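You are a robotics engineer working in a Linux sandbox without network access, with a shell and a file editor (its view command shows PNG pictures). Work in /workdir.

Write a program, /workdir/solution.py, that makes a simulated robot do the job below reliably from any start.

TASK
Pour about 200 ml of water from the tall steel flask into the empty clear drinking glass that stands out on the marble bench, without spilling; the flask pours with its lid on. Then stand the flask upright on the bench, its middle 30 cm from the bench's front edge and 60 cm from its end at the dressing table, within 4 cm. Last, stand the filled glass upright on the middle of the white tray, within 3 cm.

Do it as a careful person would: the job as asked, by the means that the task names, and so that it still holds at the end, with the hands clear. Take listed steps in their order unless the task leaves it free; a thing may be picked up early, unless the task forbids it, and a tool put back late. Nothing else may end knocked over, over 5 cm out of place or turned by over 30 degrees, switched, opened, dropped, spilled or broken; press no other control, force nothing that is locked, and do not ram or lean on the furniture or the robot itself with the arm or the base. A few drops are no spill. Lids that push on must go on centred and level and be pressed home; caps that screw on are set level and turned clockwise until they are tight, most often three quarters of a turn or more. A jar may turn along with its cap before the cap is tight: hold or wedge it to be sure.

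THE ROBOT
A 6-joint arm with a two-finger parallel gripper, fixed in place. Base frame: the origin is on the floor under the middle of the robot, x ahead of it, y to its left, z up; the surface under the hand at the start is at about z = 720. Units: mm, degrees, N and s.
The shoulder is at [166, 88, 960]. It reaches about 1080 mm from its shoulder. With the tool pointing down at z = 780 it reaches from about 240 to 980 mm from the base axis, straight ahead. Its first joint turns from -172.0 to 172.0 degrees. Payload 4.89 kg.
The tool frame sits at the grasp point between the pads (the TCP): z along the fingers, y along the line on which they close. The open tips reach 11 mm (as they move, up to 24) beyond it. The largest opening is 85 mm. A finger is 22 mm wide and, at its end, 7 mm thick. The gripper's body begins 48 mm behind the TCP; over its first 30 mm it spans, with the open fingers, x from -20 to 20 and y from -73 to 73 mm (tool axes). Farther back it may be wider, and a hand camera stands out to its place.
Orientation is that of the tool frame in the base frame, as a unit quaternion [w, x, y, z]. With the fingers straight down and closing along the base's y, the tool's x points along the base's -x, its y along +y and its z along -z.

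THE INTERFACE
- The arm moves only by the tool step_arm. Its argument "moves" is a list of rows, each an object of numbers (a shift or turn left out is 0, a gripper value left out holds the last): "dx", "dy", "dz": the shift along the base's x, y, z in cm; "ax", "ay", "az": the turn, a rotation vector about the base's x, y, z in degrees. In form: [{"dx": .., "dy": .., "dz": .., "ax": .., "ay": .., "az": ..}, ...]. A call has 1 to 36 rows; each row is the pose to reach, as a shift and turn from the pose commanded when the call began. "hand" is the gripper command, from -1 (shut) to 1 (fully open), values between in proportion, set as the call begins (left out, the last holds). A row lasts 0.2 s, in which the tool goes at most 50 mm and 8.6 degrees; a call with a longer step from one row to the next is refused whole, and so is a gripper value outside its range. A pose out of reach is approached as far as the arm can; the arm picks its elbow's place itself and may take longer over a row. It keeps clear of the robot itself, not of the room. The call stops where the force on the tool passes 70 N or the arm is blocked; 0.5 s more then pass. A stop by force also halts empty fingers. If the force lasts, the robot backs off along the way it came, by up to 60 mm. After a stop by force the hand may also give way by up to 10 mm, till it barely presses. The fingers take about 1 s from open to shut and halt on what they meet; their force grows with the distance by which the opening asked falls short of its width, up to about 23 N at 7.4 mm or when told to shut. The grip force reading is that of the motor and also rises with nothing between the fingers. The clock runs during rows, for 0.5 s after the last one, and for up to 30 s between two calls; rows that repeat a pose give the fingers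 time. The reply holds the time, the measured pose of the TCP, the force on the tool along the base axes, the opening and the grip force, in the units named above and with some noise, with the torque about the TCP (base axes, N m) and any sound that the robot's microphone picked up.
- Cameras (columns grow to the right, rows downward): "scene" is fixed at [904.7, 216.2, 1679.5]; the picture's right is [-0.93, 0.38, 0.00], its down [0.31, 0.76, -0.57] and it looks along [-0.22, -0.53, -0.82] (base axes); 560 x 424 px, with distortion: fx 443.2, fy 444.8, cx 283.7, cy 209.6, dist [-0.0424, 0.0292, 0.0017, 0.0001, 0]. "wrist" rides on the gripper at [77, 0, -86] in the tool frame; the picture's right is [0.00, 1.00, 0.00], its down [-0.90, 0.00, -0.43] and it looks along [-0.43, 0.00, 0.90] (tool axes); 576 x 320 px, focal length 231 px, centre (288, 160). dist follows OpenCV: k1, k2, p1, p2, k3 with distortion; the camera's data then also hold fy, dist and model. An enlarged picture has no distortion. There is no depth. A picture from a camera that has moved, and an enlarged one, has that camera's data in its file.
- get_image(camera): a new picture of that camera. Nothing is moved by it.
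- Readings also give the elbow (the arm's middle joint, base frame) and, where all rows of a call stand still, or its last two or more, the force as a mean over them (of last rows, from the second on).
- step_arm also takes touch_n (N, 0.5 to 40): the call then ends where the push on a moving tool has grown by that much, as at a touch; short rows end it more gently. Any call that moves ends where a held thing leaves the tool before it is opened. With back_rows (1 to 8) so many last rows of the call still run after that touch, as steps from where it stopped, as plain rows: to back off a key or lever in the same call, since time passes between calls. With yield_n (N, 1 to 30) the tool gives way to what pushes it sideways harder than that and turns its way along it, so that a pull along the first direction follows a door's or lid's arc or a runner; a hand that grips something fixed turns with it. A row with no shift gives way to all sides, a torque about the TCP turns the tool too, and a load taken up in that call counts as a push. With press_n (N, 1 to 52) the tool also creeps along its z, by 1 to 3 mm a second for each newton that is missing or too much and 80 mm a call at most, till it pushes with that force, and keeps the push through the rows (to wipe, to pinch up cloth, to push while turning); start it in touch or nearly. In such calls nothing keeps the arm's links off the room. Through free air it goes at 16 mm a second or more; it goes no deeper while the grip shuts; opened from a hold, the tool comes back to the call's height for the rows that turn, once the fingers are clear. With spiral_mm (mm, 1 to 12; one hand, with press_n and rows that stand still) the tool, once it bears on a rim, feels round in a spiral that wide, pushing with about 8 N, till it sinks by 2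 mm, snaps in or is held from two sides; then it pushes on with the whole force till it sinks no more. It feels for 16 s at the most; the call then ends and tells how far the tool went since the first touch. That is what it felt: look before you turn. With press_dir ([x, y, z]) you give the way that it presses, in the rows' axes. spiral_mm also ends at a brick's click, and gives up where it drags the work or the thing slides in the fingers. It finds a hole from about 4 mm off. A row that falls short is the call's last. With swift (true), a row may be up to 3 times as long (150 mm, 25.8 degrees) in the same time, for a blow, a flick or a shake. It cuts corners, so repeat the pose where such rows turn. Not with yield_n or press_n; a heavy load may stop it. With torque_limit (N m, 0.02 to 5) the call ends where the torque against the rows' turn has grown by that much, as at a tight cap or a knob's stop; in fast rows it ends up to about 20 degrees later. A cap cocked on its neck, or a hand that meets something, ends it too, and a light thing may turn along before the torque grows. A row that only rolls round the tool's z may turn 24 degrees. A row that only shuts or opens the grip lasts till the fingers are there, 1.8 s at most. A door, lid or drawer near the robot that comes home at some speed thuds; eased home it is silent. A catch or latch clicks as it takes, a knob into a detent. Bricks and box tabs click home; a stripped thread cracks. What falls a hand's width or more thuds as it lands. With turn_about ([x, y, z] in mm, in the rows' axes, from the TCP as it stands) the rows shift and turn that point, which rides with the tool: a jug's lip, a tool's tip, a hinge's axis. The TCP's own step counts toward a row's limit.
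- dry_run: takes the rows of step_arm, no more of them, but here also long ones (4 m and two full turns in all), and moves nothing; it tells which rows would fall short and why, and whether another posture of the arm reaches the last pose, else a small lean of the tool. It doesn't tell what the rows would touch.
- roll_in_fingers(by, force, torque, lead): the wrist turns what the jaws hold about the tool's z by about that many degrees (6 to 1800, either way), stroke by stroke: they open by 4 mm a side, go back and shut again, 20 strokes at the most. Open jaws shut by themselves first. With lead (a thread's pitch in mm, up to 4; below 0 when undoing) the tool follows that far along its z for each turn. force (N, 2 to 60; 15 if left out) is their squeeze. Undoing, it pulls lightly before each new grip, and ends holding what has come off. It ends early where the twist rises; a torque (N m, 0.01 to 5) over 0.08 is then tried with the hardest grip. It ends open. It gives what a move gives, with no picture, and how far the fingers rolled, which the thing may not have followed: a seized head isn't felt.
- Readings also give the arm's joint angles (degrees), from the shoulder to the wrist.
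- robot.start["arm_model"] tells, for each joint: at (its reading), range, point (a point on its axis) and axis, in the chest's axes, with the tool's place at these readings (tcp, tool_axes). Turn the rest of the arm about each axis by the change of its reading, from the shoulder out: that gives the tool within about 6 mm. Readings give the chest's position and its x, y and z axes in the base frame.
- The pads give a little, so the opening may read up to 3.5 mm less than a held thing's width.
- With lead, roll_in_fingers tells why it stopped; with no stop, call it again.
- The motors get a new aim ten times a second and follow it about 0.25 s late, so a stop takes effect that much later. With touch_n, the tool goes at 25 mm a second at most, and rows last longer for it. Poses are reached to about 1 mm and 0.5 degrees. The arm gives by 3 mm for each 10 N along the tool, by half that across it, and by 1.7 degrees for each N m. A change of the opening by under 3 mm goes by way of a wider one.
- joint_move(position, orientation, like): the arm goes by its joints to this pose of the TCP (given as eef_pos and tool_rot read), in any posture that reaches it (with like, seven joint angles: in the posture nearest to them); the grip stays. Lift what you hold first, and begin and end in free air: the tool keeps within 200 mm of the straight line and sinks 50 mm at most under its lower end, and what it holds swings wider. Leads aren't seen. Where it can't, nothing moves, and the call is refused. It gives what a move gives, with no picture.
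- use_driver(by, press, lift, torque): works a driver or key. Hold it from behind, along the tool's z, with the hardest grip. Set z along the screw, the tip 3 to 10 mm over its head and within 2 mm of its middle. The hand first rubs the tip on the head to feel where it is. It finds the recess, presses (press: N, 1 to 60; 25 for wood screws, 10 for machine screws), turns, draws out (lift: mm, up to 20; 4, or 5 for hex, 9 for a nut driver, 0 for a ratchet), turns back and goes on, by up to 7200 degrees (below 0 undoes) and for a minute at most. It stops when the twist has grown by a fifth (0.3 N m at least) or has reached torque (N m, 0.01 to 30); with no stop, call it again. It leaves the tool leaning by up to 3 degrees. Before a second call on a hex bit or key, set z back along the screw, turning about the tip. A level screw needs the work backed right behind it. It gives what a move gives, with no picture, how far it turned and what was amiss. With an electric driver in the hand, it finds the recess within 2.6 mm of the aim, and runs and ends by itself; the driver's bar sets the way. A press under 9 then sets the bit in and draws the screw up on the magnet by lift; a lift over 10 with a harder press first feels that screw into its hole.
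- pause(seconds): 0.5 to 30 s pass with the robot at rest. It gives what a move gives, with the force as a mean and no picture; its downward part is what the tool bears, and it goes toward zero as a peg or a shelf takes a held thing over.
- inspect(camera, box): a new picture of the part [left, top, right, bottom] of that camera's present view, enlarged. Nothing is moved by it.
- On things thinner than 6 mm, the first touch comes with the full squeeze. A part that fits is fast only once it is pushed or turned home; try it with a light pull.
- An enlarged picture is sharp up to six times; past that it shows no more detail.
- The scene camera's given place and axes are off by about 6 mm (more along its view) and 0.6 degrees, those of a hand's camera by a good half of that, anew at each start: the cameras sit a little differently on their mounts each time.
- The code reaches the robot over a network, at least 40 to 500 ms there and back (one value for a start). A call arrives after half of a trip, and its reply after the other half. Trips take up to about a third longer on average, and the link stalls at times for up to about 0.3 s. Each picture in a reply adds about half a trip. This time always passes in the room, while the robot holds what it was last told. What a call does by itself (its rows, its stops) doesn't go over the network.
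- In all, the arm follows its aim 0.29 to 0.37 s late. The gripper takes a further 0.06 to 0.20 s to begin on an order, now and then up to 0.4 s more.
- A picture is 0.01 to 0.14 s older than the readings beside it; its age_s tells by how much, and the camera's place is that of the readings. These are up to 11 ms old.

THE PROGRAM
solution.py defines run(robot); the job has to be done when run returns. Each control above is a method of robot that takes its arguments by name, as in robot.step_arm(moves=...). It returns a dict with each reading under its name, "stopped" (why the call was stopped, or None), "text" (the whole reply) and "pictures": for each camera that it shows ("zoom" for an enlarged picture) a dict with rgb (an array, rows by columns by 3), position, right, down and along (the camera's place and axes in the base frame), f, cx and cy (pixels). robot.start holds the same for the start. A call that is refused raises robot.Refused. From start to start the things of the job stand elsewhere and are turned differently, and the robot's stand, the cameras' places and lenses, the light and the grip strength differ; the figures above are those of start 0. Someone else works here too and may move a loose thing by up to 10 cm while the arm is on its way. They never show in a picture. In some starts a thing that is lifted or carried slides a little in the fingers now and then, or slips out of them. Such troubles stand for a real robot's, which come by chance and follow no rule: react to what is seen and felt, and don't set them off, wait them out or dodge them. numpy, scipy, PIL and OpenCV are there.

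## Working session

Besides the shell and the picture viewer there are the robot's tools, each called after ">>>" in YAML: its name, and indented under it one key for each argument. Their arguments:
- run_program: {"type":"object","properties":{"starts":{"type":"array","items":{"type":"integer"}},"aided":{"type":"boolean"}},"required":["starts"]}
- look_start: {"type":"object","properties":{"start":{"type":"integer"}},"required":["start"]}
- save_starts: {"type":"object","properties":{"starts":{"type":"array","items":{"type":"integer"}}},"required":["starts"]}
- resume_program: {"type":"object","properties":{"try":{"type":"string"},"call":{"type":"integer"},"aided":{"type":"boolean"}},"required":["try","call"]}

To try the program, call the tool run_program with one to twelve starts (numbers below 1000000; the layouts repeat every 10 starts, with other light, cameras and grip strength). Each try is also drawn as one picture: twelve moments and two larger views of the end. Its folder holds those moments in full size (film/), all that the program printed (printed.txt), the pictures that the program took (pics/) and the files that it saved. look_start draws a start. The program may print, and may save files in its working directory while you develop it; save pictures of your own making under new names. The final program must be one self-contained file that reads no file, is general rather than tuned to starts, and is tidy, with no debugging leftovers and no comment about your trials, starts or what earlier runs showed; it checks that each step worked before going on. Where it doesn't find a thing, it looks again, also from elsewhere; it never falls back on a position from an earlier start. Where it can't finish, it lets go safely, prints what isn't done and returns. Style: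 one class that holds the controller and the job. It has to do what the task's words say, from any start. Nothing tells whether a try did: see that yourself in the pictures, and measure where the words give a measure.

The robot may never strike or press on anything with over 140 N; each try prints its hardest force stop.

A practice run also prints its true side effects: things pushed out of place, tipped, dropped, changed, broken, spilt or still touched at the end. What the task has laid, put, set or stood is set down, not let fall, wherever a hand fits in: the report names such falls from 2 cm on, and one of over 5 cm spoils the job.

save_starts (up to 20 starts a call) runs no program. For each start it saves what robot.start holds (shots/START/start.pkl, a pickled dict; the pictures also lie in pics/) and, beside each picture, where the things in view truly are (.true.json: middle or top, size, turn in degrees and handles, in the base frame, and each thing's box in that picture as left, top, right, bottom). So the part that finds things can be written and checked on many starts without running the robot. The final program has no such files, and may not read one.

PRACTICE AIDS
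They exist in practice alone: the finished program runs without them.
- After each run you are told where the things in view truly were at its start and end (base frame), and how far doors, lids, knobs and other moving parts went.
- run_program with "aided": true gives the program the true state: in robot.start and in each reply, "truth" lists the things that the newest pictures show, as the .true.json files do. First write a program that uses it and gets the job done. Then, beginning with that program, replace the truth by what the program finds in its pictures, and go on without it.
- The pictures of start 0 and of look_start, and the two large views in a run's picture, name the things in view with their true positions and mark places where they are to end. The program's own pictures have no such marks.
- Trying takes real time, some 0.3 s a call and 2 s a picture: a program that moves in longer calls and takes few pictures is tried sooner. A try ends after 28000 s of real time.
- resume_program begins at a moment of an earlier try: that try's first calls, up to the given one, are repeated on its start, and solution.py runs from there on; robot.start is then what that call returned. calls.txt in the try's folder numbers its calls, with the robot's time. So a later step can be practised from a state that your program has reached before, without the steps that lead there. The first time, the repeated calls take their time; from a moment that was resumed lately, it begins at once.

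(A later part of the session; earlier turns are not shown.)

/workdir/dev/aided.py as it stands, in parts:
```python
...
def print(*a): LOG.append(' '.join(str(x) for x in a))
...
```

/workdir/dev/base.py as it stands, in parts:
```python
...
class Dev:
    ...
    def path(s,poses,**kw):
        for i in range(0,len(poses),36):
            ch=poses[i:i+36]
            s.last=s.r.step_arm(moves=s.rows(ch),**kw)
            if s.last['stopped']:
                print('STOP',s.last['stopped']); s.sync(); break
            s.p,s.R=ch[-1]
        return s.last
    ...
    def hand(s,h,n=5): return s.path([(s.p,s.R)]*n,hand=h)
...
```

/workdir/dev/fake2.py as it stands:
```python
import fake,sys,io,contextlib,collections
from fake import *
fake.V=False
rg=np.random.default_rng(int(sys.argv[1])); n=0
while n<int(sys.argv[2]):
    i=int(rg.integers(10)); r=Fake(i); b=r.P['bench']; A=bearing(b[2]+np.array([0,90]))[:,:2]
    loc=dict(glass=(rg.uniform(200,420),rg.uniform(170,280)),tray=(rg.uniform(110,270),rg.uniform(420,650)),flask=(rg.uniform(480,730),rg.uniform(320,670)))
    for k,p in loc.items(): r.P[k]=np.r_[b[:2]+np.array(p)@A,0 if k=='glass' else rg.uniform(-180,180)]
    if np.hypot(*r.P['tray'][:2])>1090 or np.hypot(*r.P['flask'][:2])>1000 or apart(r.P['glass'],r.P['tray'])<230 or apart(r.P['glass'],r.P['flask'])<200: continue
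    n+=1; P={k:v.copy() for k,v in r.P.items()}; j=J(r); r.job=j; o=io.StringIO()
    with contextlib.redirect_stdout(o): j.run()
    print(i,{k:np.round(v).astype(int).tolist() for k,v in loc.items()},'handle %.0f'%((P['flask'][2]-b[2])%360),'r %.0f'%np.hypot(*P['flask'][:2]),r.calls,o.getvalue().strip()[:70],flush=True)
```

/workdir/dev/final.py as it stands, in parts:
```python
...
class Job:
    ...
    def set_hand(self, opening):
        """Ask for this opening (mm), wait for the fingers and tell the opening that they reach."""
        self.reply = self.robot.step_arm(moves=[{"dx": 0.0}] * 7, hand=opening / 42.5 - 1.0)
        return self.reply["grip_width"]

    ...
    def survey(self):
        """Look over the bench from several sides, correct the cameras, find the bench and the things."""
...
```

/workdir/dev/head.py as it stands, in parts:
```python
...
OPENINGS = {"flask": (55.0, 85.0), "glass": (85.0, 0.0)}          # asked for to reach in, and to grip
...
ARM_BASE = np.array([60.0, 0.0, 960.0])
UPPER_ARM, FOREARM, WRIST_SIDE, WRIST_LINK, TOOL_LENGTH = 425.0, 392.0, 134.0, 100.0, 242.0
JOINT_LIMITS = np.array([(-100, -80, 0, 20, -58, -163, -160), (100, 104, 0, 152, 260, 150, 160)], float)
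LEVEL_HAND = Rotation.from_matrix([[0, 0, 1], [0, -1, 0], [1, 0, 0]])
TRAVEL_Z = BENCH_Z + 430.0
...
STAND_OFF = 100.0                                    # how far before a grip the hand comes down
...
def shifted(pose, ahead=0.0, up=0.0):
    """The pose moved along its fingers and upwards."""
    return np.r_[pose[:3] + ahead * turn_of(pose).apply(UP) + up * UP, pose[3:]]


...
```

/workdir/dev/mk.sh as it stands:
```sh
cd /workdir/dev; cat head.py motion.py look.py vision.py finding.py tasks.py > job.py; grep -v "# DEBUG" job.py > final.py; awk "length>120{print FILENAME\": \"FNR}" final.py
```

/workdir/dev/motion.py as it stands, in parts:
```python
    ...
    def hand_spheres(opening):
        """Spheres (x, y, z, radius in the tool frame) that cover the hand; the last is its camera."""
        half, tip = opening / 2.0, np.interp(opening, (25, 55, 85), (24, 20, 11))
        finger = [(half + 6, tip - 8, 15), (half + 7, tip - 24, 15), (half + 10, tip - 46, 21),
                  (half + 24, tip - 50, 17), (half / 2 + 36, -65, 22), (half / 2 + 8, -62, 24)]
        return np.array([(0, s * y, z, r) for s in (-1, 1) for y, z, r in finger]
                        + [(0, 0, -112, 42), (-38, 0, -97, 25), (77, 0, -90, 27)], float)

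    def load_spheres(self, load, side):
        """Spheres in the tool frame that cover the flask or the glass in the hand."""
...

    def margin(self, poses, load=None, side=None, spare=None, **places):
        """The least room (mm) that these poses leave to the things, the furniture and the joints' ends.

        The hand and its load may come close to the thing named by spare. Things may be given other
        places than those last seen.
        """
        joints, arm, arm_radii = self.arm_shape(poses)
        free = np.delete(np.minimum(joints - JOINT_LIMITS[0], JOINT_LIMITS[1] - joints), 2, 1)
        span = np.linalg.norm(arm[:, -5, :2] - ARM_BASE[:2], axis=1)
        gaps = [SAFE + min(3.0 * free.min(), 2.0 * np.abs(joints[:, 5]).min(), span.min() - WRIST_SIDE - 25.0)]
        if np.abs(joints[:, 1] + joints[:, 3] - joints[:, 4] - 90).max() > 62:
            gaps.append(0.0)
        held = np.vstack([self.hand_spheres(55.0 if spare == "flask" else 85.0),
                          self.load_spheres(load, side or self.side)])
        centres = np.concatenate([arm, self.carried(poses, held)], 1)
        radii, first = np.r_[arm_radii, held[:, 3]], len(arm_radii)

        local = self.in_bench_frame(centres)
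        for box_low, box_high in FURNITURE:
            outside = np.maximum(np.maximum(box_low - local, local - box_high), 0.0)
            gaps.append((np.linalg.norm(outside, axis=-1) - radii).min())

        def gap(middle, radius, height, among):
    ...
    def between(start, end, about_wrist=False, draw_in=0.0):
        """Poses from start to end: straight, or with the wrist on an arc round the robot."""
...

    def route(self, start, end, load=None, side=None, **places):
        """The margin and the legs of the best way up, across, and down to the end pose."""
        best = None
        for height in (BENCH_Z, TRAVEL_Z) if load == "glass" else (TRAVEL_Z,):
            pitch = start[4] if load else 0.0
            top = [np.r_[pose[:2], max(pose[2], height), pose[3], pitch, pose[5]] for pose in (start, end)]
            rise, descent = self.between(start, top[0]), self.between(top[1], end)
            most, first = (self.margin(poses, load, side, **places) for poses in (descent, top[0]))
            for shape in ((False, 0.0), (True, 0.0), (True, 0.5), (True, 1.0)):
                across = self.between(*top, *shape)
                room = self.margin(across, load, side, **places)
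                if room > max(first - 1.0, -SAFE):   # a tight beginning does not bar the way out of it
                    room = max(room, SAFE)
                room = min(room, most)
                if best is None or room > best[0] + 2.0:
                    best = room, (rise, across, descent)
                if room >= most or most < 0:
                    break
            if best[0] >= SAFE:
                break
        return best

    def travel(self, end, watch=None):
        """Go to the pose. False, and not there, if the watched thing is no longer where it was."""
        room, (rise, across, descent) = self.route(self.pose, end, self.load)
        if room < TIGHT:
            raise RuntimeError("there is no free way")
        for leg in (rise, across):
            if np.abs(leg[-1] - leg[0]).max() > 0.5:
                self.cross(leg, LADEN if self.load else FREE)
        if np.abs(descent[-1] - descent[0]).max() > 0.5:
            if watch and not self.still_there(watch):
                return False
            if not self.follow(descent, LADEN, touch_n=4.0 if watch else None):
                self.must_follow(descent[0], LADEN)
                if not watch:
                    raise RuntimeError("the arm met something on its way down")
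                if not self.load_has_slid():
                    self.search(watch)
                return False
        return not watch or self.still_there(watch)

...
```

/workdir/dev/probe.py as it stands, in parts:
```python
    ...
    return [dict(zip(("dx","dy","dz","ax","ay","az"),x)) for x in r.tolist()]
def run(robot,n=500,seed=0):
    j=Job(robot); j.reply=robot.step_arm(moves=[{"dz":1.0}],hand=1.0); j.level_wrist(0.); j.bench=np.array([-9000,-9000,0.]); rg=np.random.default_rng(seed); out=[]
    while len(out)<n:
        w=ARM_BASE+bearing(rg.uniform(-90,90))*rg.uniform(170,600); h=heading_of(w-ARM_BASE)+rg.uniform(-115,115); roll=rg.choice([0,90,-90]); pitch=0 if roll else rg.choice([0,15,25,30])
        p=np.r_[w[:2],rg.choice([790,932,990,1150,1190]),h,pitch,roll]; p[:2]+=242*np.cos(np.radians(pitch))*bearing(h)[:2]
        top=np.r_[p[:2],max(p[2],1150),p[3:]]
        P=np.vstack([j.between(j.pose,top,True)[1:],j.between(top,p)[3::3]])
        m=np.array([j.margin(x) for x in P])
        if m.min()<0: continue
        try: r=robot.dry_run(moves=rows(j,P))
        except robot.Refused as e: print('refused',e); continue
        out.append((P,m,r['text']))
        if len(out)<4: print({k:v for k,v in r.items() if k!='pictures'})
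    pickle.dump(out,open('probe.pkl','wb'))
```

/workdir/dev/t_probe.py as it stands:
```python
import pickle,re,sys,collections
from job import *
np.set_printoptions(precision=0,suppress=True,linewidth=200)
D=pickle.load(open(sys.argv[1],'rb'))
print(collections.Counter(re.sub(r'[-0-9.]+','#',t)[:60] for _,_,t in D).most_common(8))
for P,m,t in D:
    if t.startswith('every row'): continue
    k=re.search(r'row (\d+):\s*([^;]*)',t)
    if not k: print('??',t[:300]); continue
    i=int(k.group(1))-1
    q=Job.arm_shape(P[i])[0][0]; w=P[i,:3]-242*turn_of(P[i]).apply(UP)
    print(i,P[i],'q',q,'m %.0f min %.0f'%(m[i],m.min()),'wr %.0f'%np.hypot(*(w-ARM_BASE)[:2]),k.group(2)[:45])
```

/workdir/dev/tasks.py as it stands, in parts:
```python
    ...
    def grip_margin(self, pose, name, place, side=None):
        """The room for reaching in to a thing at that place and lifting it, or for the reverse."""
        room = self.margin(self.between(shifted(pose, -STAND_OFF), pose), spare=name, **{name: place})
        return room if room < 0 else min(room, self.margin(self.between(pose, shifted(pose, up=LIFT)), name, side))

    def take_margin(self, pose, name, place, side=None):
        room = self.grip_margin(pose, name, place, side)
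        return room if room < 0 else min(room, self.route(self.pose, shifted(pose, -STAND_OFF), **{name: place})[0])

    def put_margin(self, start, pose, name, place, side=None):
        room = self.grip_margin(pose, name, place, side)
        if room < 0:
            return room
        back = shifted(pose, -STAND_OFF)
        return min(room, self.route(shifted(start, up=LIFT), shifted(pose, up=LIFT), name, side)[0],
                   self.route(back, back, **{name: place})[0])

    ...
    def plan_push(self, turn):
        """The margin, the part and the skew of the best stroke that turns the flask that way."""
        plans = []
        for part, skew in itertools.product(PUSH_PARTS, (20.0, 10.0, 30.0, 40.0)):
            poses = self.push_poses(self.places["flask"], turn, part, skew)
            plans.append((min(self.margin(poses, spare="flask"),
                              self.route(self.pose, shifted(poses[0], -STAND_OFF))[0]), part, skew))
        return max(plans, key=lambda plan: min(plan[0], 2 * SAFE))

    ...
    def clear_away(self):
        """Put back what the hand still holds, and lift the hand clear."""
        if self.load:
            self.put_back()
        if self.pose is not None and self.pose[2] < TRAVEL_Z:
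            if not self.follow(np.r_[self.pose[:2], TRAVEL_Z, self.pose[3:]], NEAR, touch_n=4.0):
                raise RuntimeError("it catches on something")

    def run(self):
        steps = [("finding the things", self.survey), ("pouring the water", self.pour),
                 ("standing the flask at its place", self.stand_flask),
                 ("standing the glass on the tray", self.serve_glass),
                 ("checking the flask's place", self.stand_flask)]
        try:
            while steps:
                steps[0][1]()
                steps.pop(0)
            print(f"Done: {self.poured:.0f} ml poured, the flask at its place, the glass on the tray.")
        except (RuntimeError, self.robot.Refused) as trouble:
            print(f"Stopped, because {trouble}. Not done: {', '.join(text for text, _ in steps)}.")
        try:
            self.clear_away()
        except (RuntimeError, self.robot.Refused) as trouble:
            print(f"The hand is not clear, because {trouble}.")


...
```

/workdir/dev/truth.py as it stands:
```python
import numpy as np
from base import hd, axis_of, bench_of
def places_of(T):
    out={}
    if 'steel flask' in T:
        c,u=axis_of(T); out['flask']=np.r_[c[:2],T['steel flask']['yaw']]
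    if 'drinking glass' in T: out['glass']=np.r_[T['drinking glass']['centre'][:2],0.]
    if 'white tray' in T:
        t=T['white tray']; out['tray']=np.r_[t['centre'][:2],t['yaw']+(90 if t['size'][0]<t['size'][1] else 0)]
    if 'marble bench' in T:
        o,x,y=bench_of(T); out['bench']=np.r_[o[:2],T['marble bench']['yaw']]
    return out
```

```bash
cd /workdir/dev; (timeout 500 python3 fake.py 0 1 2 3 4 5 6 7 8 9 > before.txt 2>&1); python3 - <<'E'
h=open('head.py').read()
a='''JOINT_LIMITS = np.array([(-100, -80, 0, 20, -58, -163, -160), (100, 104, 0, 152, 260, 150, 160)], float)
'''
assert a in h
h=h.replace(a,'''JOINT_LIMITS = np.array([(-100, -80, 0, 20, -58, -144, -160), (100, 104, 0, 152, 260, 150, 160)], float)
MOST_LEFT, MOST_BACK = 22.0, 12.0                    # turned and leaning past both, the upper arm meets the body
''')
open('head.py','w').write(h)
m=open('motion.py').read()
a='''        span = np.linalg.norm(arm[:, -5, :2] - ARM_BASE[:2], axis=1)
'''
assert a in m
m=m.replace(a,'''        free = np.c_[free, np.maximum(MOST_LEFT - joints[:, 0], MOST_BACK + joints[:, 1])]
'''+a)
open('motion.py','w').write(m)
E
sh mk.sh; timeout 250 python3 fake.py 0 1 2 3 4 5 6 7 8 9 > after.txt 2>&1; diff before.txt after.txt -y -W 200 | cut -c1-200 | grep -v "sim " | sed 's/[0-9.]*s \[/[/g'
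```

```text
0													0
    plan_hook [1, 10]									   |	    plan_hook [1, 20]
    plan_push [38.0, (0.0, 88.0, 270.0, 12.5, 45.0, (35.0, 24.0)), 20.0]			   |	    plan_push [45.0, (0.0, 88.0, 270.0, 12.5, 45.0, (35.0, 24.0)), 30.0]
    plan_hook [1, 0]									   |	    plan_hook [1, 0]
    plan_pour [89.0, 350.0]									    plan_pour [89.0, 350.0]
    plan_stand [45.0, [548.0, -383.0, 240.0]]							    plan_stand [45.0, [548.0, -383.0, 240.0]]
    plan_serve [37.0, [1027.0, -339.0, 798.0, 320.0, 0.0, 0.0]]					    plan_serve [37.0, [1027.0, -339.0, 798.0, 320.0, 0.0, 0.0]]
Done: 192 ml poured, the flask at its place, the glass on the tray.					Done: 192 ml poured, the flask at its place, the glass on the tray.
1													1
    plan_hook [1, 20]									   |	    plan_hook [1, 30]
    plan_push [43.0, (0.0, 88.0, 270.0, 12.5, 45.0, (35.0, 24.0)), 30.0]			   |	    plan_push [35.0, (0.0, 88.0, 270.0, 12.5, 45.0, (35.0, 24.0)), 30.0]
    plan_hook [1, 0]										    plan_hook [1, 0]
    plan_pour [89.0, 350.0]									    plan_pour [89.0, 350.0]
    plan_stand [45.0, [514.0, -490.0, 220.0]]							    plan_stand [45.0, [514.0, -490.0, 220.0]]
    plan_serve [45.0, [879.0, -300.0, 788.0, 330.0, 15.0, 0.0]]					    plan_serve [45.0, [879.0, -300.0, 788.0, 330.0, 15.0, 0.0]]
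Done: 192 ml poured, the flask at its place, the glass on the tray.					Done: 192 ml poured, the flask at its place, the glass on the tray.
2													2
    plan_hook [1, 30]									   |	    plan_hook [-1, -20]
    plan_push [31.0, (0.0, 88.0, 270.0, 12.5, 45.0, (35.0, 24.0)), 40.0]			   |	    plan_push [16.0, (0.0, 88.0, 270.0, 12.5, 45.0, (35.0, 24.0)), 30.0]
    plan_hook [1, 0]									   |	    plan_hook [-1, 0]
    plan_pour [89.0, 310.0]								   |	    plan_pour [89.0, 130.0]
    plan_stand [38.0, [481.0, -389.0, 180.0]]						   |	    plan_stand [45.0, [479.0, -393.0, 140.0]]
    plan_serve [45.0, [838.0, -262.0, 788.0, 320.0, 15.0, 0.0]]				   |	    plan_serve [45.0, [838.0, -262.0, 788.0, 320.0, 15.0, 0.0]]
Done: 192 ml poured, the flask at its place, the glass on the tray.					Done: 192 ml poured, the flask at its place, the glass on the tray.
3													3
    plan_hook [1, 0]									   |	    plan_hook [1, 0]
    plan_pour [90.0, 310.0]									    plan_pour [90.0, 310.0]
    plan_stand [45.0, [548.0, -454.0, 240.0]]						   |	    plan_stand [45.0, [548.0, -454.0, 240.0]]
    plan_serve [33.0, [998.0, -433.0, 798.0, 320.0, 0.0, 0.0]]					    plan_serve [33.0, [998.0, -433.0, 798.0, 320.0, 0.0, 0.0]]
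Done: 192 ml poured, the flask at its place, the glass on the tray.					Done: 192 ml poured, the flask at its place, the glass on the tray.
4													4
    plan_hook [1, 0]									   |	    plan_hook [1, 0]
    plan_pour [75.0, 290.0]									    plan_pour [75.0, 290.0]
    plan_stand [45.0, [611.0, -383.0, 260.0]]						   |	    plan_stand [45.0, [611.0, -383.0, 260.0]]
    plan_serve [45.0, [907.0, 67.0, 788.0, 350.0, 15.0, 0.0]]					    plan_serve [45.0, [907.0, 67.0, 788.0, 350.0, 15.0, 0.0]]
Done: 192 ml poured, the flask at its place, the glass on the tray.					Done: 192 ml poured, the flask at its place, the glass on the tray.
5													5
    plan_hook [-1, -10]									   |	    plan_hook [-1, -10]
    plan_push [28.0, (0.0, 88.0, 270.0, 12.5, 45.0, (35.0, 24.0)), 40.0]			   |	    plan_push [28.0, (0.0, 88.0, 270.0, 12.5, 45.0, (35.0, 24.0)), 40.0]
    plan_hook [-1, 0]									   |	    plan_hook [-1, 0]
    plan_pour [74.0, 330.0]								   |	    plan_pour [74.0, 330.0]
    plan_stand [36.0, [505.0, -294.0, 40.0]]						   |	    plan_stand [36.0, [505.0, -294.0, 40.0]]
    plan_serve [20.0, [821.0, 78.0, 798.0, 330.0, 0.0, 0.0]]				   |	    plan_serve [20.0, [821.0, 78.0, 798.0, 330.0, 0.0, 0.0]]
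Done: 192 ml poured, the flask at its place, the glass on the tray.					Done: 192 ml poured, the flask at its place, the glass on the tray.
6													6
    plan_hook [1, -30]									   |	    plan_hook [1, -30]
    plan_push [45.0, (180.0, 66.0, 281.0, 10.0, 25.0, (26.0, 40.0)), 20.0]			   |	    plan_push [45.0, (180.0, 66.0, 281.0, 10.0, 25.0, (26.0, 40.0)), 20.0]
    plan_hook [1, -10]									   |	    plan_hook [1, -10]
    plan_push [45.0, (180.0, 66.0, 281.0, 10.0, 25.0, (26.0, 40.0)), 20.0]			   |	    plan_push [45.0, (180.0, 66.0, 281.0, 10.0, 25.0, (26.0, 40.0)), 20.0]
    plan_hook [1, 0]									   |	    plan_hook [1, 0]
    plan_pour [89.0, 30.0]										    plan_pour [89.0, 30.0]
    plan_stand [34.0, [548.0, -383.0, 240.0]]						   |	    plan_stand [34.0, [548.0, -383.0, 240.0]]
    plan_serve [45.0, [933.0, -270.0, 788.0, 310.0, 15.0, 0.0]]					    plan_serve [45.0, [933.0, -270.0, 788.0, 310.0, 15.0, 0.0]]
Done: 192 ml poured, the flask at its place, the glass on the tray.					Done: 192 ml poured, the flask at its place, the glass on the tray.
7													7
    plan_hook [-1, 0]									   |	    plan_hook [-1, 0]
    plan_pour [78.0, 330.0]								   |	    plan_pour [77.0, 10.0]
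    plan_stand [29.0, [555.0, -244.0, 40.0]]						   |	    plan_stand [29.0, [555.0, -244.0, 40.0]]
    plan_serve [45.0, [910.0, 171.0, 788.0, 340.0, 15.0, 0.0]]					    plan_serve [45.0, [910.0, 171.0, 788.0, 340.0, 15.0, 0.0]]
Done: 192 ml poured, the flask at its place, the glass on the tray.					Done: 192 ml poured, the flask at its place, the glass on the tray.
8													8
    plan_hook [1, 0]									   |	    plan_hook [1, 0]
    plan_pour [63.0, 30.0]									   |	    plan_pour [63.0, 30.0]
    plan_stand [24.0, [512.0, -489.0, 240.0]]							    plan_stand [24.0, [512.0, -489.0, 240.0]]
    plan_serve [45.0, [945.0, -237.0, 788.0, 350.0, 15.0, 0.0]]				   |	    plan_serve [45.0, [945.0, -237.0, 788.0, 350.0, 15.0, 0.0]]
Done: 192 ml poured, the flask at its place, the glass on the tray.					Done: 192 ml poured, the flask at its place, the glass on the tray.
9													9
    plan_hook [-1, 0]									   |	    plan_hook [-1, 0]
    plan_pour [91.0, 60.0]										    plan_pour [91.0, 60.0]
    plan_stand [45.0, [781.0, 79.0, 120.0]]							    plan_stand [45.0, [781.0, 79.0, 120.0]]
    plan_serve [45.0, [700.0, 557.0, 788.0, 40.0, 15.0, 0.0]]					    plan_serve [45.0, [700.0, 557.0, 788.0, 40.0, 15.0, 0.0]]
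Done: 192 ml poured, the flask at its place, the glass on the tray.					Done: 192 ml poured, the flask at its place, the glass on the tray.
```

```bash
cd /workdir/dev; python3 - <<'E'
def edit(f,*pairs):
    t=open(f).read()
    for a,b in pairs:
        assert t.count(a)==1,(f,a)
        t=t.replace(a,b)
    open(f,'w').write(t)
edit('head.py',('-58, -144, -160','-58, -163, -160'),
('MOST_LEFT, MOST_BACK','''FOLD_PER_MM = np.array([0, 0, 0, 0, 0, 0.22, 0])     # an open hand folds back less far towards the forearm
MOST_LEFT, MOST_BACK'''))
edit('motion.py',
('spare=None, **places):','spare=None, opening=85.0, **places):'),
('''        free = np.delete(np.minimum(joints - JOINT_LIMITS[0], JOINT_LIMITS[1] - joints), 2, 1)
        free = np.c_[free, np.maximum(MOST_LEFT - joints[:, 0], MOST_BACK + joints[:, 1])]
''','''        free = np.minimum(joints - JOINT_LIMITS[0] - opening * FOLD_PER_MM, JOINT_LIMITS[1] - joints)
        free = np.c_[np.delete(free, 2, 1), np.maximum(MOST_LEFT - joints[:, 0], MOST_BACK + joints[:, 1])]
'''),
('''        held = np.vstack([self.hand_spheres(55.0 if spare == "flask" else 85.0),
                          self.load_spheres(load, side or self.side)])
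''','''        held = np.vstack([self.hand_spheres(opening), self.load_spheres(load, side or self.side)])
'''),
('''    def route(self, start, end, load=None, side=None, **places):
        """The margin and the legs of the best way up, across, and down to the end pose."""''',
'''    def route(self, start, end, load=None, side=None, **given):
        """The margin and the legs of the best way up, across, and down to the end pose."""'''),
('self.margin(poses, load, side, **places) for','self.margin(poses, load, side, **given) for'),
('self.margin(across, load, side, **places)','self.margin(across, load, side, **given)'),
('= self.route(self.pose, end, self.load)\n','= self.route(self.pose, end, self.load, opening=self.reply["grip_width"])\n'),
)
edit('tasks.py',
('''        room = self.margin(self.between(shifted(pose, -STAND_OFF), pose), spare=name, **{name: place})
''','''        reach = self.between(shifted(pose, -STAND_OFF), pose)
        room = self.margin(reach, spare=name, opening=OPENINGS[name][0], **{name: place})
'''),
('''        return room if room < 0 else min(room, self.route(self.pose, shifted(pose, -STAND_OFF), **{name: place})[0])
''','''        if room < 0:
            return room
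        back = shifted(pose, -STAND_OFF)
        return min(room, self.route(self.pose, back, opening=OPENINGS[name][0], **{name: place})[0])
'''),
('''            plans.append((min(self.margin(poses, spare="flask"),
                              self.route(self.pose, shifted(poses[0], -STAND_OFF))[0]), part, skew))
''','''            plans.append((min(self.margin(poses, spare="flask", opening=0.0),
                              self.route(self.pose, shifted(poses[0], -STAND_OFF), opening=0.0)[0]), part, skew))
'''))
E
sh mk.sh; timeout 250 python3 fake.py 0 1 2 3 4 5 6 7 8 9 > after.txt 2>&1; diff <(sed 's/[0-9.]*s \[/[/g' before.txt | grep -v "sim ") <(sed 's/[0-9.]*s \[/[/g' after.txt| grep -v "sim ") -U1
```

```text
--- /dev/fd/63	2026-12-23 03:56:28.533159218 +0000
+++ /dev/fd/62	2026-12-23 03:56:28.533159218 +0000
@@ -1,3 +1,3 @@
 0
-    plan_hook [1, 10]
+    plan_hook [1, 20]
     plan_push [38.0, (0.0, 88.0, 270.0, 12.5, 45.0, (35.0, 24.0)), 20.0]
@@ -17,3 +17,3 @@
 2
-    plan_hook [1, 30]
+    plan_hook [1, 40]
     plan_push [31.0, (0.0, 88.0, 270.0, 12.5, 45.0, (35.0, 24.0)), 40.0]
@@ -21,3 +21,3 @@
     plan_pour [89.0, 310.0]
-    plan_stand [38.0, [481.0, -389.0, 180.0]]
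+    plan_stand [26.0, [480.0, -386.0, 200.0]]
     plan_serve [45.0, [838.0, -262.0, 788.0, 320.0, 15.0, 0.0]]
@@ -56,3 +56,3 @@
     plan_hook [-1, 0]
-    plan_pour [78.0, 330.0]
+    plan_pour [77.0, 10.0]
     plan_stand [29.0, [555.0, -244.0, 40.0]]
```

```bash
cd /workdir/dev; python3 - <<'E'
def edit(f,*pairs):
    t=open(f).read()
    for a,b in pairs:
        assert t.count(a)==1,(f,a)
        t=t.replace(a,b)
    open(f,'w').write(t)
edit('tasks.py',
('''    def run(self):
        steps = [("finding the things", self.survey), ("pouring the water", self.pour),
                 ("standing the flask at its place", self.stand_flask),
''','''    def persist(self, step):
        """Do a step; if it fails, do it once more, beginning with an empty hand."""
        try:
            step()
        except RuntimeError:
            self.clear_away()
            step()

    def run(self):
        steps = [("pouring the water", self.pour), ("standing the flask at its place", self.stand_flask),
'''),
('''            while steps:
                steps[0][1]()
''','''            self.survey()
            while steps:
                self.persist(steps[0][1])
'''))
edit('probe.py',('def run(robot,n=500,seed=0):','def run(robot,n=900,seed=1):'),
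('''    while len(out)<n:
''','''    op=85.
    while len(out)<n:
        if op!=(85.,55.,0.)[3*len(out)//n]: op=(85.,55.,0.)[3*len(out)//n]; j.set_hand(op)
'''),
('j.margin(x) for','j.margin(x,opening=op) for'),('m.min()<0','m.min()<5'),("r['text']))","r['text']+' op %d'%op))"),("        if len(out)<4: print({k:v for k,v in r.items() if k!='pictures'})\n",""))
E
sh mk.sh; sed -i 's/k.group(2)\[:45\])/k.group(2)[:45],t[-5:])/' t_probe.py; tail -32 final.py
```

```text
        if self.pose is not None and self.pose[2] < TRAVEL_Z:
            if not self.follow(np.r_[self.pose[:2], TRAVEL_Z, self.pose[3:]], NEAR, touch_n=4.0):
                raise RuntimeError("it catches on something")

    def persist(self, step):
        """Do a step; if it fails, do it once more, beginning with an empty hand."""
        try:
            step()
        except RuntimeError:
            self.clear_away()
            step()

    def run(self):
        steps = [("pouring the water", self.pour), ("standing the flask at its place", self.stand_flask),
                 ("standing the glass on the tray", self.serve_glass),
                 ("checking the flask's place", self.stand_flask)]
        try:
            self.survey()
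            while steps:
                self.persist(steps[0][1])
                steps.pop(0)
            print(f"Done: {self.poured:.0f} ml poured, the flask at its place, the glass on the tray.")
        except (RuntimeError, self.robot.Refused) as trouble:
            print(f"Stopped, because {trouble}. Not done: {', '.join(text for text, _ in steps)}.")
        try:
            self.clear_away()
        except (RuntimeError, self.robot.Refused) as trouble:
            print(f"The hand is not clear, because {trouble}.")


def run(robot):
    Job(robot).run()
```

>>> run_program:
  starts: [79]
  aided: true

```text
start 79: the program ran to its end; ended at 143 s after 904 calls; force stops 0; side effects: none; picture: runs/043_start79/film.png
truly, at the start (base frame, mm): steel flask middle [879.0, 211.0, 866.0], turned 124.0 degrees; drinking glass middle [607.0, 185.0, 786.0], turned 94.0 degrees; marble bench top [845.0, 145.0, 720.0], turned -45.0 degrees; white tray middle [700.0, 557.0, 729.0], turned -83.0 degrees; flask lid middle [887.0, 199.0, 1012.0], turned 124.0 degrees
truly, at the end (base frame, mm): steel flask middle [879.0, 211.0, 866.0], turned 124.0 degrees; drinking glass middle [607.0, 185.0, 786.0], turned 94.0 degrees; marble bench top [845.0, 145.0, 720.0], turned -45.0 degrees; white tray middle [700.0, 557.0, 729.0], turned -83.0 degrees; flask lid middle [887.0, 199.0, 1012.0], turned 124.0 degrees
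```

```bash
cd /workdir/dev; python3 t_probe.py ../runs/043_start79/probe.pkl | cut -c1-200 | head -50
```

```text
[('every row is in reach op #', 876), ('would fall short: row # (row #: the arm would meet the robot', 13), ('would fall short: row # (row #: joint # at its end (# is at ', 4), ('would fall short: row
31 [  26. -452.  790. -120.    0.   90.] q [-102.   42.   -0.  148.   99. -108.   90.] m 10 min 10 wr 257 the arm would meet the robot's body op 85
31 [385. -14. 790.  45.   0.  90.] q [-84.  43.  -0. 150. 103.  39.  90.] m 21 min 16 wr 242 the arm would meet the robot's body op 85
29 [ 370.   10. 1030.   45.    0.   90.] q [-89. -22.  -0. 147.  35.  43.  90.] m 15 min 7 wr 211 the arm would meet the robot's body op 85
22 [-111.  381. 1155.  183.    0.  -86.] q [ 60.   1.   0. 108.  19.  33. -86.] m 45 min 18 wr 400 joint 6 at its end (1 is at the shoulder) op 85
23 [  29.  513. 1150.  180.    0.  -90.] q [ 54.  22.   0.  83.  15.  36. -90.] m 45 min 18 wr 556 joint 6 at its end (1 is at the shoulder) op 85
31 [381. -75. 790.  33.   0.  90.] q [-94.  43.  -0. 151. 104.  38.  90.] m 13 min 13 wr 238 the arm would meet the robot's body op 85
31 [  17. -481.  790. -119.    0.  -90.] q [-103.   41.   -0.  144.   95. -106.  -90.] m 6 min 6 wr 281 the arm would meet the robot's body op 85
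30 [ 304. -223.  835.  -76.   30.    0.] q [ -50.    1.   -0.  151.   29. -112.    0.] m 19 min 13 wr 193 the arm would meet the robot's body op 85
31 [480. 101. 990.  12.   0.  90.] q [-29. -21.  -0. 154.  43. -48.  90.] m 9 min 9 wr 190 the arm would meet the robot's body op 55
23 [ -95.  355. 1150.  184.    0.   90.] q [ 57.  -1.   0. 111.  20.  38.  90.] m 45 min 17 wr 384 the arm would meet the robot's body op 55
28 [ 363.  156. 1050.   64.    0.  -90.] q [-58. -25.  -0. 145.  30.  32. -90.] m 15 min 7 wr 208 the arm would meet the robot's body op 55
31 [ 468. -128.  990.  -12.    0.   90.] q [-69. -22.  -0. 154.  42. -33.  90.] m 8 min 8 wr 188 the arm would meet the robot's body op 55
30 [363. -83. 835.  33.   0.  90.] q [-100.   30.   -0.  153.   93.   43.   90.] m 13 min 8 wr 235 the arm would meet the robot's body op 55
28 [  34.  340. 1050.  131.    0.  -90.] q [  9. -26.   0. 145.  29.  32. -90.] m 15 min 8 wr 205 the arm would meet the robot's body op 55
23 [-145.  298. 1150.  184.    0.  -90.] q [ 58. -12.   0. 120.  19.  35. -90.] m 16 min 11 wr 315 the arm would meet the robot's body op 55
22 [ -87.  327. 1155.  181.    0.   86.] q [ 51.  -7.   0. 116.  19.  40.  86.] m 30 min 17 wr 345 the arm would meet the robot's body  op 0
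30 [ 402. -208. 1010.  -50.    0.   90.] q [-52. -25.  -0. 152.  37. -89.  90.] m 15 min 9 wr 189 the arm would meet the robot's body  op 0
23 [ -40.  543. 1150.  187.    0.   90.] q [63. 27.  0. 76. 13. 34. 90.] m 45 min 16 wr 589 joint 6 at its end (1 is at the shoulder)  op 0
31 [469. -85. 990.  -3.   0. -90.] q [-70. -24.  -0. 155.  41. -23. -90.] m 6 min 6 wr 182 the arm would meet the robot's body  op 0
23 [-168.  290. 1150.  181.    0.   90.] q [ 61. -15.   0. 123.  18.  31.  90.] m 7 min 5 wr 296 the arm would meet the robot's body  op 0
22 [-130.  365. 1194.  181.    0.   86.] q [ 61.  -5.   0. 108.  13.  30.  86.] m 37 min 17 wr 373 the arm would meet the robot's body  op 0
25 [  75. -623. 1060. -155.    0.   90.] q [ -79.   28.   -0.   88.   26. -165.   90.] m 8 min 8 wr 570 the arm would meet the robot's body  op 0
31 [400. -50. 790.  41.   0. -90.] q [-84.  42.  -0. 147.  99.  35. -90.] m 30 min 17 wr 260 the arm would meet the robot's body  op 0
21 [-105.  427. 1161.  181.    0.  -82.] q [ 62.   6.   0. 102.  18.  29. -82.] m 45 min 18 wr 439 joint 6 at its end (1 is at the shoulder)  op 0
```

```bash
cd /workdir/dev; cat > /workdir/solution.py <<'E'
import sys; sys.path.insert(0,'/workdir/dev'); import aided
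def run(robot): aided.go(aided.Moved, robot)
E
(timeout 1500 python3 fake2.py 11 25 > f7.txt 2>&1 &)
```

```text
(no output)
```

>>> run_program:
  starts: [71,10,11,13,15,16,18,7,8,62]
  aided: true

```text
start 71: the program ran to its end; ended at 599 s after 215 calls; force stops 0; side effects: none; picture: runs/044_start71/film.png
truly, at the start (base frame, mm): steel flask middle [605.0, -434.0, 866.0], turned 165.0 degrees; drinking glass middle [698.0, -145.0, 786.0], turned 58.0 degrees; white tray middle [879.0, -300.0, 729.0], turned -134.0 degrees; flask lid middle [620.0, -438.0, 1012.0], turned 165.0 degrees
truly, at the end (base frame, mm): steel flask middle [517.0, -507.0, 866.0], turned -57.0 degrees; drinking glass middle [882.0, -298.0, 790.0], turned 58.0 degrees; white tray middle [879.0, -300.0, 729.0], turned -134.0 degrees; flask lid middle [509.0, -494.0, 1012.0], turned -57.0 degrees
Done: 195 ml poured, the flask at its place, the glass on the tray.
calls 215 t 594.9

start 10: the program ran to its end; ended at 638 s after 221 calls; force stops 0; side effects: none; picture: runs/044_start10/film.png
truly, at the start (base frame, mm): steel flask middle [631.0, -515.0, 866.0], turned 167.0 degrees; drinking glass middle [739.0, -122.0, 786.0], turned -9.0 degrees; marble bench top [605.0, -456.0, 720.0], turned -135.0 degrees; white tray middle [1027.0, -339.0, 729.0], turned -152.0 degrees; flask lid middle [646.0, -519.0, 1012.0], turned 167.0 degrees
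truly, at the end (base frame, mm): steel flask middle [536.0, -402.0, 866.0], turned -115.0 degrees; drinking glass middle [1029.0, -337.0, 790.0], turned -29.0 degrees; marble bench top [605.0, -456.0, 720.0], turned -135.0 degrees; white tray middle [1027.0, -338.0, 729.0], turned -152.0 degrees; flask lid middle [543.0, -389.0, 1012.0], turned -115.0 degrees
Done: 193 ml poured, the flask at its place, the glass on the tray.
calls 221 t 632.6

start 11: the program ran to its end; ended at 539 s after 208 calls; force stops 0; side effects: none; picture: runs/044_start11/film.png
truly, at the start (base frame, mm): steel flask middle [604.0, -434.0, 866.0], turned 165.0 degrees; drinking glass middle [698.0, -145.0, 786.0], turned 58.0 degrees; marble bench top [569.0, -562.0, 720.0], turned -135.0 degrees; white tray middle [879.0, -301.0, 729.0], turned -134.0 degrees; flask lid middle [619.0, -438.0, 1012.0], turned 165.0 degrees
truly, at the end (base frame, mm): steel flask middle [499.0, -495.0, 866.0], turned -134.0 degrees; drinking glass middle [880.0, -299.0, 790.0], turned 48.0 degrees; marble bench top [569.0, -562.0, 720.0], turned -135.0 degrees; white tray middle [879.0, -301.0, 729.0], turned -134.0 degrees; flask lid middle [510.0, -484.0, 1012.0], turned -134.0 degrees
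Done: 192 ml poured, the flask at its place, the glass on the tray.
calls 208 t 537.1

start 13: the program ran to its end; ended at 460 s after 194 calls; force stops 0; side effects: none; picture: runs/044_start13/film.png
truly, at the start (base frame, mm): steel flask middle [636.0, -682.0, 866.0], turned -170.0 degrees; drinking glass middle [660.0, -290.0, 786.0], turned 6.0 degrees; marble bench top [605.0, -527.0, 720.0], turned -135.0 degrees; white tray middle [998.0, -433.0, 729.0], turned -150.0 degrees
truly, at the end (base frame, mm): steel flask middle [535.0, -469.0, 866.0], turned -113.0 degrees; drinking glass middle [1000.0, -434.0, 790.0], turned 26.0 degrees; marble bench top [605.0, -527.0, 720.0], turned -135.0 degrees; white tray middle [998.0, -433.0, 729.0], turned -150.0 degrees; flask lid middle [541.0, -455.0, 1012.0], turned -113.0 degrees
Done: 196 ml poured, the flask at its place, the glass on the tray.
calls 194 t 459.3

start 15: the program ran to its end; ended at 16 s after 10 calls; force stops 0; side effects: none; picture: runs/044_start15/film.png
truly, at the start (base frame, mm): steel flask middle [871.0, -251.0, 866.0], turned 156.0 degrees; drinking glass middle [478.0, -28.0, 786.0], turned 171.0 degrees; marble bench top [600.0, -295.0, 720.0], turned -90.0 degrees; white tray middle [821.0, 78.0, 729.0], turned -147.0 degrees
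truly, at the end (base frame, mm): steel flask middle [871.0, -251.0, 866.0], turned 156.0 degrees; drinking glass middle [478.0, -28.0, 786.0], turned 171.0 degrees; marble bench top [600.0, -295.0, 720.0], turned -90.0 degrees; white tray middle [821.0, 78.0, 729.0], turned -147.0 degrees
Stopped, because the arm was stopped on its way. Not done: pouring the water, standing the flask at its place, standing the glass on the tray, checking the flask's place.
calls 10 t 16.2

start 16: the program ran to its end; ended at 726 s after 250 calls; force stops 0; side effects: none; picture: runs/044_start16/film.png
truly, at the start (base frame, mm): steel flask middle [824.0, -569.0, 866.0], turned -75.0 degrees; drinking glass middle [660.0, -117.0, 786.0], turned 101.0 degrees; marble bench top [605.0, -456.0, 720.0], turned -135.0 degrees; white tray middle [933.0, -270.0, 729.0], turned -131.0 degrees
truly, at the end (base frame, mm): steel flask middle [548.0, -396.0, 866.0], turned -57.0 degrees; drinking glass middle [936.0, -271.0, 790.0], turned 81.0 degrees; marble bench top [605.0, -456.0, 720.0], turned -135.0 degrees; white tray middle [933.0, -270.0, 729.0], turned -131.0 degrees; flask lid middle [540.0, -383.0, 1012.0], turned -57.0 degrees
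Done: 214 ml poured, the flask at its place, the glass on the tray.
calls 250 t 720.6

start 18: the program ran to its end; ended at 512 s after 177 calls; force stops 0; side effects: none; picture: runs/044_start18/film.png
truly, at the start (base frame, mm): steel flask middle [473.0, -631.0, 866.0], turned -119.0 degrees; drinking glass middle [671.0, -227.0, 786.0], turned 104.0 degrees; marble bench top [569.0, -562.0, 720.0], turned -135.0 degrees; white tray middle [945.0, -237.0, 729.0], turned -134.0 degrees
truly, at the end (base frame, mm): steel flask middle [501.0, -501.0, 866.0], turned -114.0 degrees; drinking glass middle [945.0, -234.0, 790.0], turned 66.0 degrees; marble bench top [569.0, -562.0, 720.0], turned -135.0 degrees; white tray middle [945.0, -237.0, 729.0], turned -134.0 degrees; flask lid middle [508.0, -487.0, 1012.0], turned -114.0 degrees
Done: 204 ml poured, the flask at its place, the glass on the tray.
calls 177 t 509.2

start 7: the program ran to its end; ended at 557 s after 209 calls; force stops 0; side effects: none; picture: runs/044_start7/film.png
truly, at the start (base frame, mm): steel flask middle [809.0, -357.0, 866.0], turned 138.0 degrees; drinking glass middle [507.0, 8.0, 786.0], turned 13.0 degrees; marble bench top [650.0, -245.0, 720.0], turned -90.0 degrees; white tray middle [910.0, 171.0, 729.0], turned -62.0 degrees
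truly, at the end (base frame, mm): steel flask middle [573.0, -230.0, 866.0], turned 37.0 degrees; drinking glass middle [908.0, 172.0, 790.0], turned 17.0 degrees; marble bench top [650.0, -245.0, 720.0], turned -90.0 degrees; white tray middle [910.0, 171.0, 729.0], turned -62.0 degrees; flask lid middle [560.0, -240.0, 1012.0], turned 37.0 degrees
Done: 201 ml poured, the flask at its place, the glass on the tray.
calls 209 t 554.5

start 8: the program ran to its end; ended at 490 s after 192 calls; force stops 0; side effects: none; picture: runs/044_start8/film.png
truly, at the start (base frame, mm): steel flask middle [473.0, -631.0, 866.0], turned -119.0 degrees; drinking glass middle [671.0, -227.0, 786.0], turned 104.0 degrees; marble bench top [569.0, -562.0, 720.0], turned -135.0 degrees; white tray middle [945.0, -237.0, 729.0], turned -134.0 degrees; flask lid middle [481.0, -618.0, 1012.0], turned -119.0 degrees
truly, at the end (base frame, mm): steel flask middle [510.0, -497.0, 866.0], turned -116.0 degrees; drinking glass middle [945.0, -235.0, 790.0], turned 105.0 degrees; marble bench top [569.0, -562.0, 720.0], turned -135.0 degrees; white tray middle [945.0, -237.0, 729.0], turned -134.0 degrees
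Done: 196 ml poured, the flask at its place, the glass on the tray.
calls 192 t 487.7

start 62: the program ran to its end; ended at 579 s after 216 calls; force stops 0; side effects: none; picture: runs/044_start62/film.png
truly, at the start (base frame, mm): steel flask middle [533.0, -567.0, 866.0], turned 135.0 degrees; drinking glass middle [629.0, -124.0, 786.0], turned -145.0 degrees; marble bench top [534.0, -456.0, 720.0], turned -135.0 degrees; white tray middle [838.0, -262.0, 729.0], turned 30.0 degrees; flask lid middle [544.0, -578.0, 1012.0], turned 135.0 degrees
truly, at the end (base frame, mm): steel flask middle [462.0, -395.0, 866.0], turned -159.0 degrees; drinking glass middle [838.0, -262.0, 790.0], turned -154.0 degrees; marble bench top [534.0, -456.0, 720.0], turned -135.0 degrees; white tray middle [838.0, -262.0, 729.0], turned 31.0 degrees; flask lid middle [477.0, -389.0, 1012.0], turned -159.0 degrees
Done: 217 ml poured, the flask at its place, the glass on the tray.
calls 216 t 576.1
```

```bash
cd /workdir; cut -c1-400 runs/044_start15/log.txt; head -20 runs/040_start75/log.txt | cut -c1-200; cut -c1-200 dev/f7.txt | grep -v Done; wc -l dev/f7.txt; ls shots | head -80 | tr '\n' ' '
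```

```text
#1 t2 step_arm 8 {'hand': 1.0} p [432.7, 251.2, 1229.9] F [-0.2, 0.4, 0.5] M [0.02, -0.01, 0.0] w 85.0 q5 90 q6 17  
#2 t3 step_arm 2  p [390.7, 313.1, 1229.6] F [-0.2, -0.1, -0.4] M [-0.01, -0.05, -0.03] w 85.0 q5 93 q6 39  
      look None: flask [ 885.  -257.2  156. ] tilt 0 glass [478.0, -28.0, 786.0] 0
#4 t6 step_arm 10  p [495.9, -56.7, 1229.3] F [-0.7, 0.2, 0.0] M [-0.03, -0.04, 0.02] w 85.0 q5 85 q6 -66  
      look None: flask [ 885.  -257.2  156. ] tilt 0 glass [478.0, -28.0, 786.0] 0
#6 t11 step_arm 16  p [181.6, 466.0, 1229.2] F [-0.1, 0.2, -0.1] M [0.02, 0.04, 0.03] w 85.0 q5 94 q6 42  
      look None: flask [ 885.  -257.2  156. ] tilt 0 glass [478.0, -28.0, 786.0] 0
#8 t14 step_arm 10  p [458.4, 199.8, 1230.3] F [-0.2, 0.1, -1.6] M [0.01, 0.03, 0.02] w 85.0 q5 86 q6 -62  
      look None: flask [ 885.  -257.2  156. ] tilt 0 glass [478.0, -28.0, 786.0] 0
#10 t16 step_arm 16  p [256.7, 312.7, 1229.9] F [-0.6, 0.5, 0.0] M [0.0, 0.0, -0.01] w 85.0 q5 88 q6 -26  
SHORT of [ -75.5  494.3 1230.    48.7   85.   180. ] model [[  91.8   31.7    0.    34.7 -109.4  -93.4  180. ]] real [35.1, -21.2, 0.0, 95.3, 78.3, 87.9, -25.8] t: 16.2
eef_pos: [256.7, 312.7, 1229.9]
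tool_rot: [0.035, -0.506, 0.861, 0.021]
contact_force: [-0.6, 0.5, 0.0]
moment: [0.0, 0.0, -0.01]
grip_width: 85.0
grasp_force: 0.1
joint angles: [35.1, -21.2, 0.0, 95.3, 78.3, 87.9, -25.8]
elbow: [-71.6, -81.7, 1356.9]
out of reach, approached as far as the arm can: row 7 (row 7: the arm would meet the robot's body; short by 36.0 mm and 1.0 degrees)
joints allow a turn about the tool's z of: [200.0, -140.0]
chest position: [0.0, -0.0, 960.0]
chest axes: [[1.0, 0.0001, 0.0], [-0.0001, 1.0, 0.0], [0.0, 0.0, 1.0]]
#1 t2 step_arm 8 {'hand': 1.0} p [294.6, -387.8, 1230.5] F [0.2, -1.1, -0.8] M [0.02, -0.01, 0.01] w 85.1 q5 90 q6 -76  
#2 t6 step_arm 10  p [475.8, -155.1, 1229.9] F [0.4, 0.4, 0.0] M [0.02, 0.01, 0.01] w 85.1 q5 93 q6 32  
      look None: flask [ 885.  -257.2  156. ] tilt 0 glass [478.0, -28.0, 786.0] 0
#4 t10 step_arm 10  p [225.2, -445.2, 1229.9] F [-0.7, -0.2, 0.1] M [-0.03, 0.0, 0.0] w 85.1 q5 85 q6 -71  
      look None: flask [ 885.  -257.2  156. ] tilt 0 glass [478.0, -28.0, 786.0] 0
#6 t16 step_arm 16  p [488.1, 101.2, 1228.4] F [-0.1, -0.5, 0.7] M [-0.03, 0.05, 0.04] w 85.1 q5 93 q6 35  
      look None: flask [ 885.  -257.2  156. ] tilt 0 glass [478.0, -28.0, 786.0] 0
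#8 t20 step_arm 10  p [418.9, -273.4, 1230.0] F [0.9, 0.6, 0.0] M [-0.01, 0.03, -0.03] w 85.1 q5 85 q6 -69  
      look None: flask [ 885.  -257.2  156. ] tilt 0 glass [478.0, -28.0, 786.0] 0
#10 t25 joint_move   p [588.6, -194.3, 1280.6] F [0.2, 0.0, 0.6] M [-0.03, -0.02, -0.01] w 85.1 q5 -61 q6 -0  
#11 t27 step_arm 7  p [445.0, -376.6, 1229.6] F [-0.3, -0.4, -0.2] M [-0.02, 0.0, 0.0] w 85.1 q5 -78 q6 -8  
      look None: flask [ 885.  -257.2  156. ] tilt 0 glass [478.0, -28.0, 786.0] 0
#14 t32 step_arm 11  p [564.2, -302.3, 1231.2] F [0.9, 0.9, -0.4] M [0.0, -0.01, -0.02] w 85.1 q5 -40 q6 -75  
      look None: flask [ 885.  -257.2  156. ] tilt 0 glass [478.0, -28.0, 786.0] 0
#17 t37 step_arm 13  p [657.7, 45.1, 1231.4] F [0.7, 0.4, 0.3] M [-0.05, 0.01, -0.02] w 85.1 q5 -131 q6 57  
      look None: flask [ 885.  -257.2  156. ] tilt 0 glass [478.0, -28.0, 786.0] 0
#20 t41 step_arm 9  p [560.5, -2.5, 1230.2] F [-0.4, -0.1, 0.1] M [-0.01, 0.0, 0.0] w 85.1 q5 -69 q6 -16  
      look None: flask [ 885.  -257.2  156. ] tilt 0 glass [478.0, -28.0, 786.0] 0
      cal 1163 0.59 {'wrist': array([ 0.1,  3.1, -3.9, -0.2, -0.1, -0. ]), 'scene': array([ 0.1,  0.1,  0.2,  0.9, -0.2, -0.8])} bench [212.5 306.5 270. ]
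      find flask [ 885.7 -255.6  155.8] near None score 3.92/10.95 cpu 3.4 ('err', array([ 0.7,  1.6, -0.2]))
25 dev/f7.txt
0 1 10 11 12 13 14 15 16 17 18 19 2 3 4 5 6 7 8 9 
```

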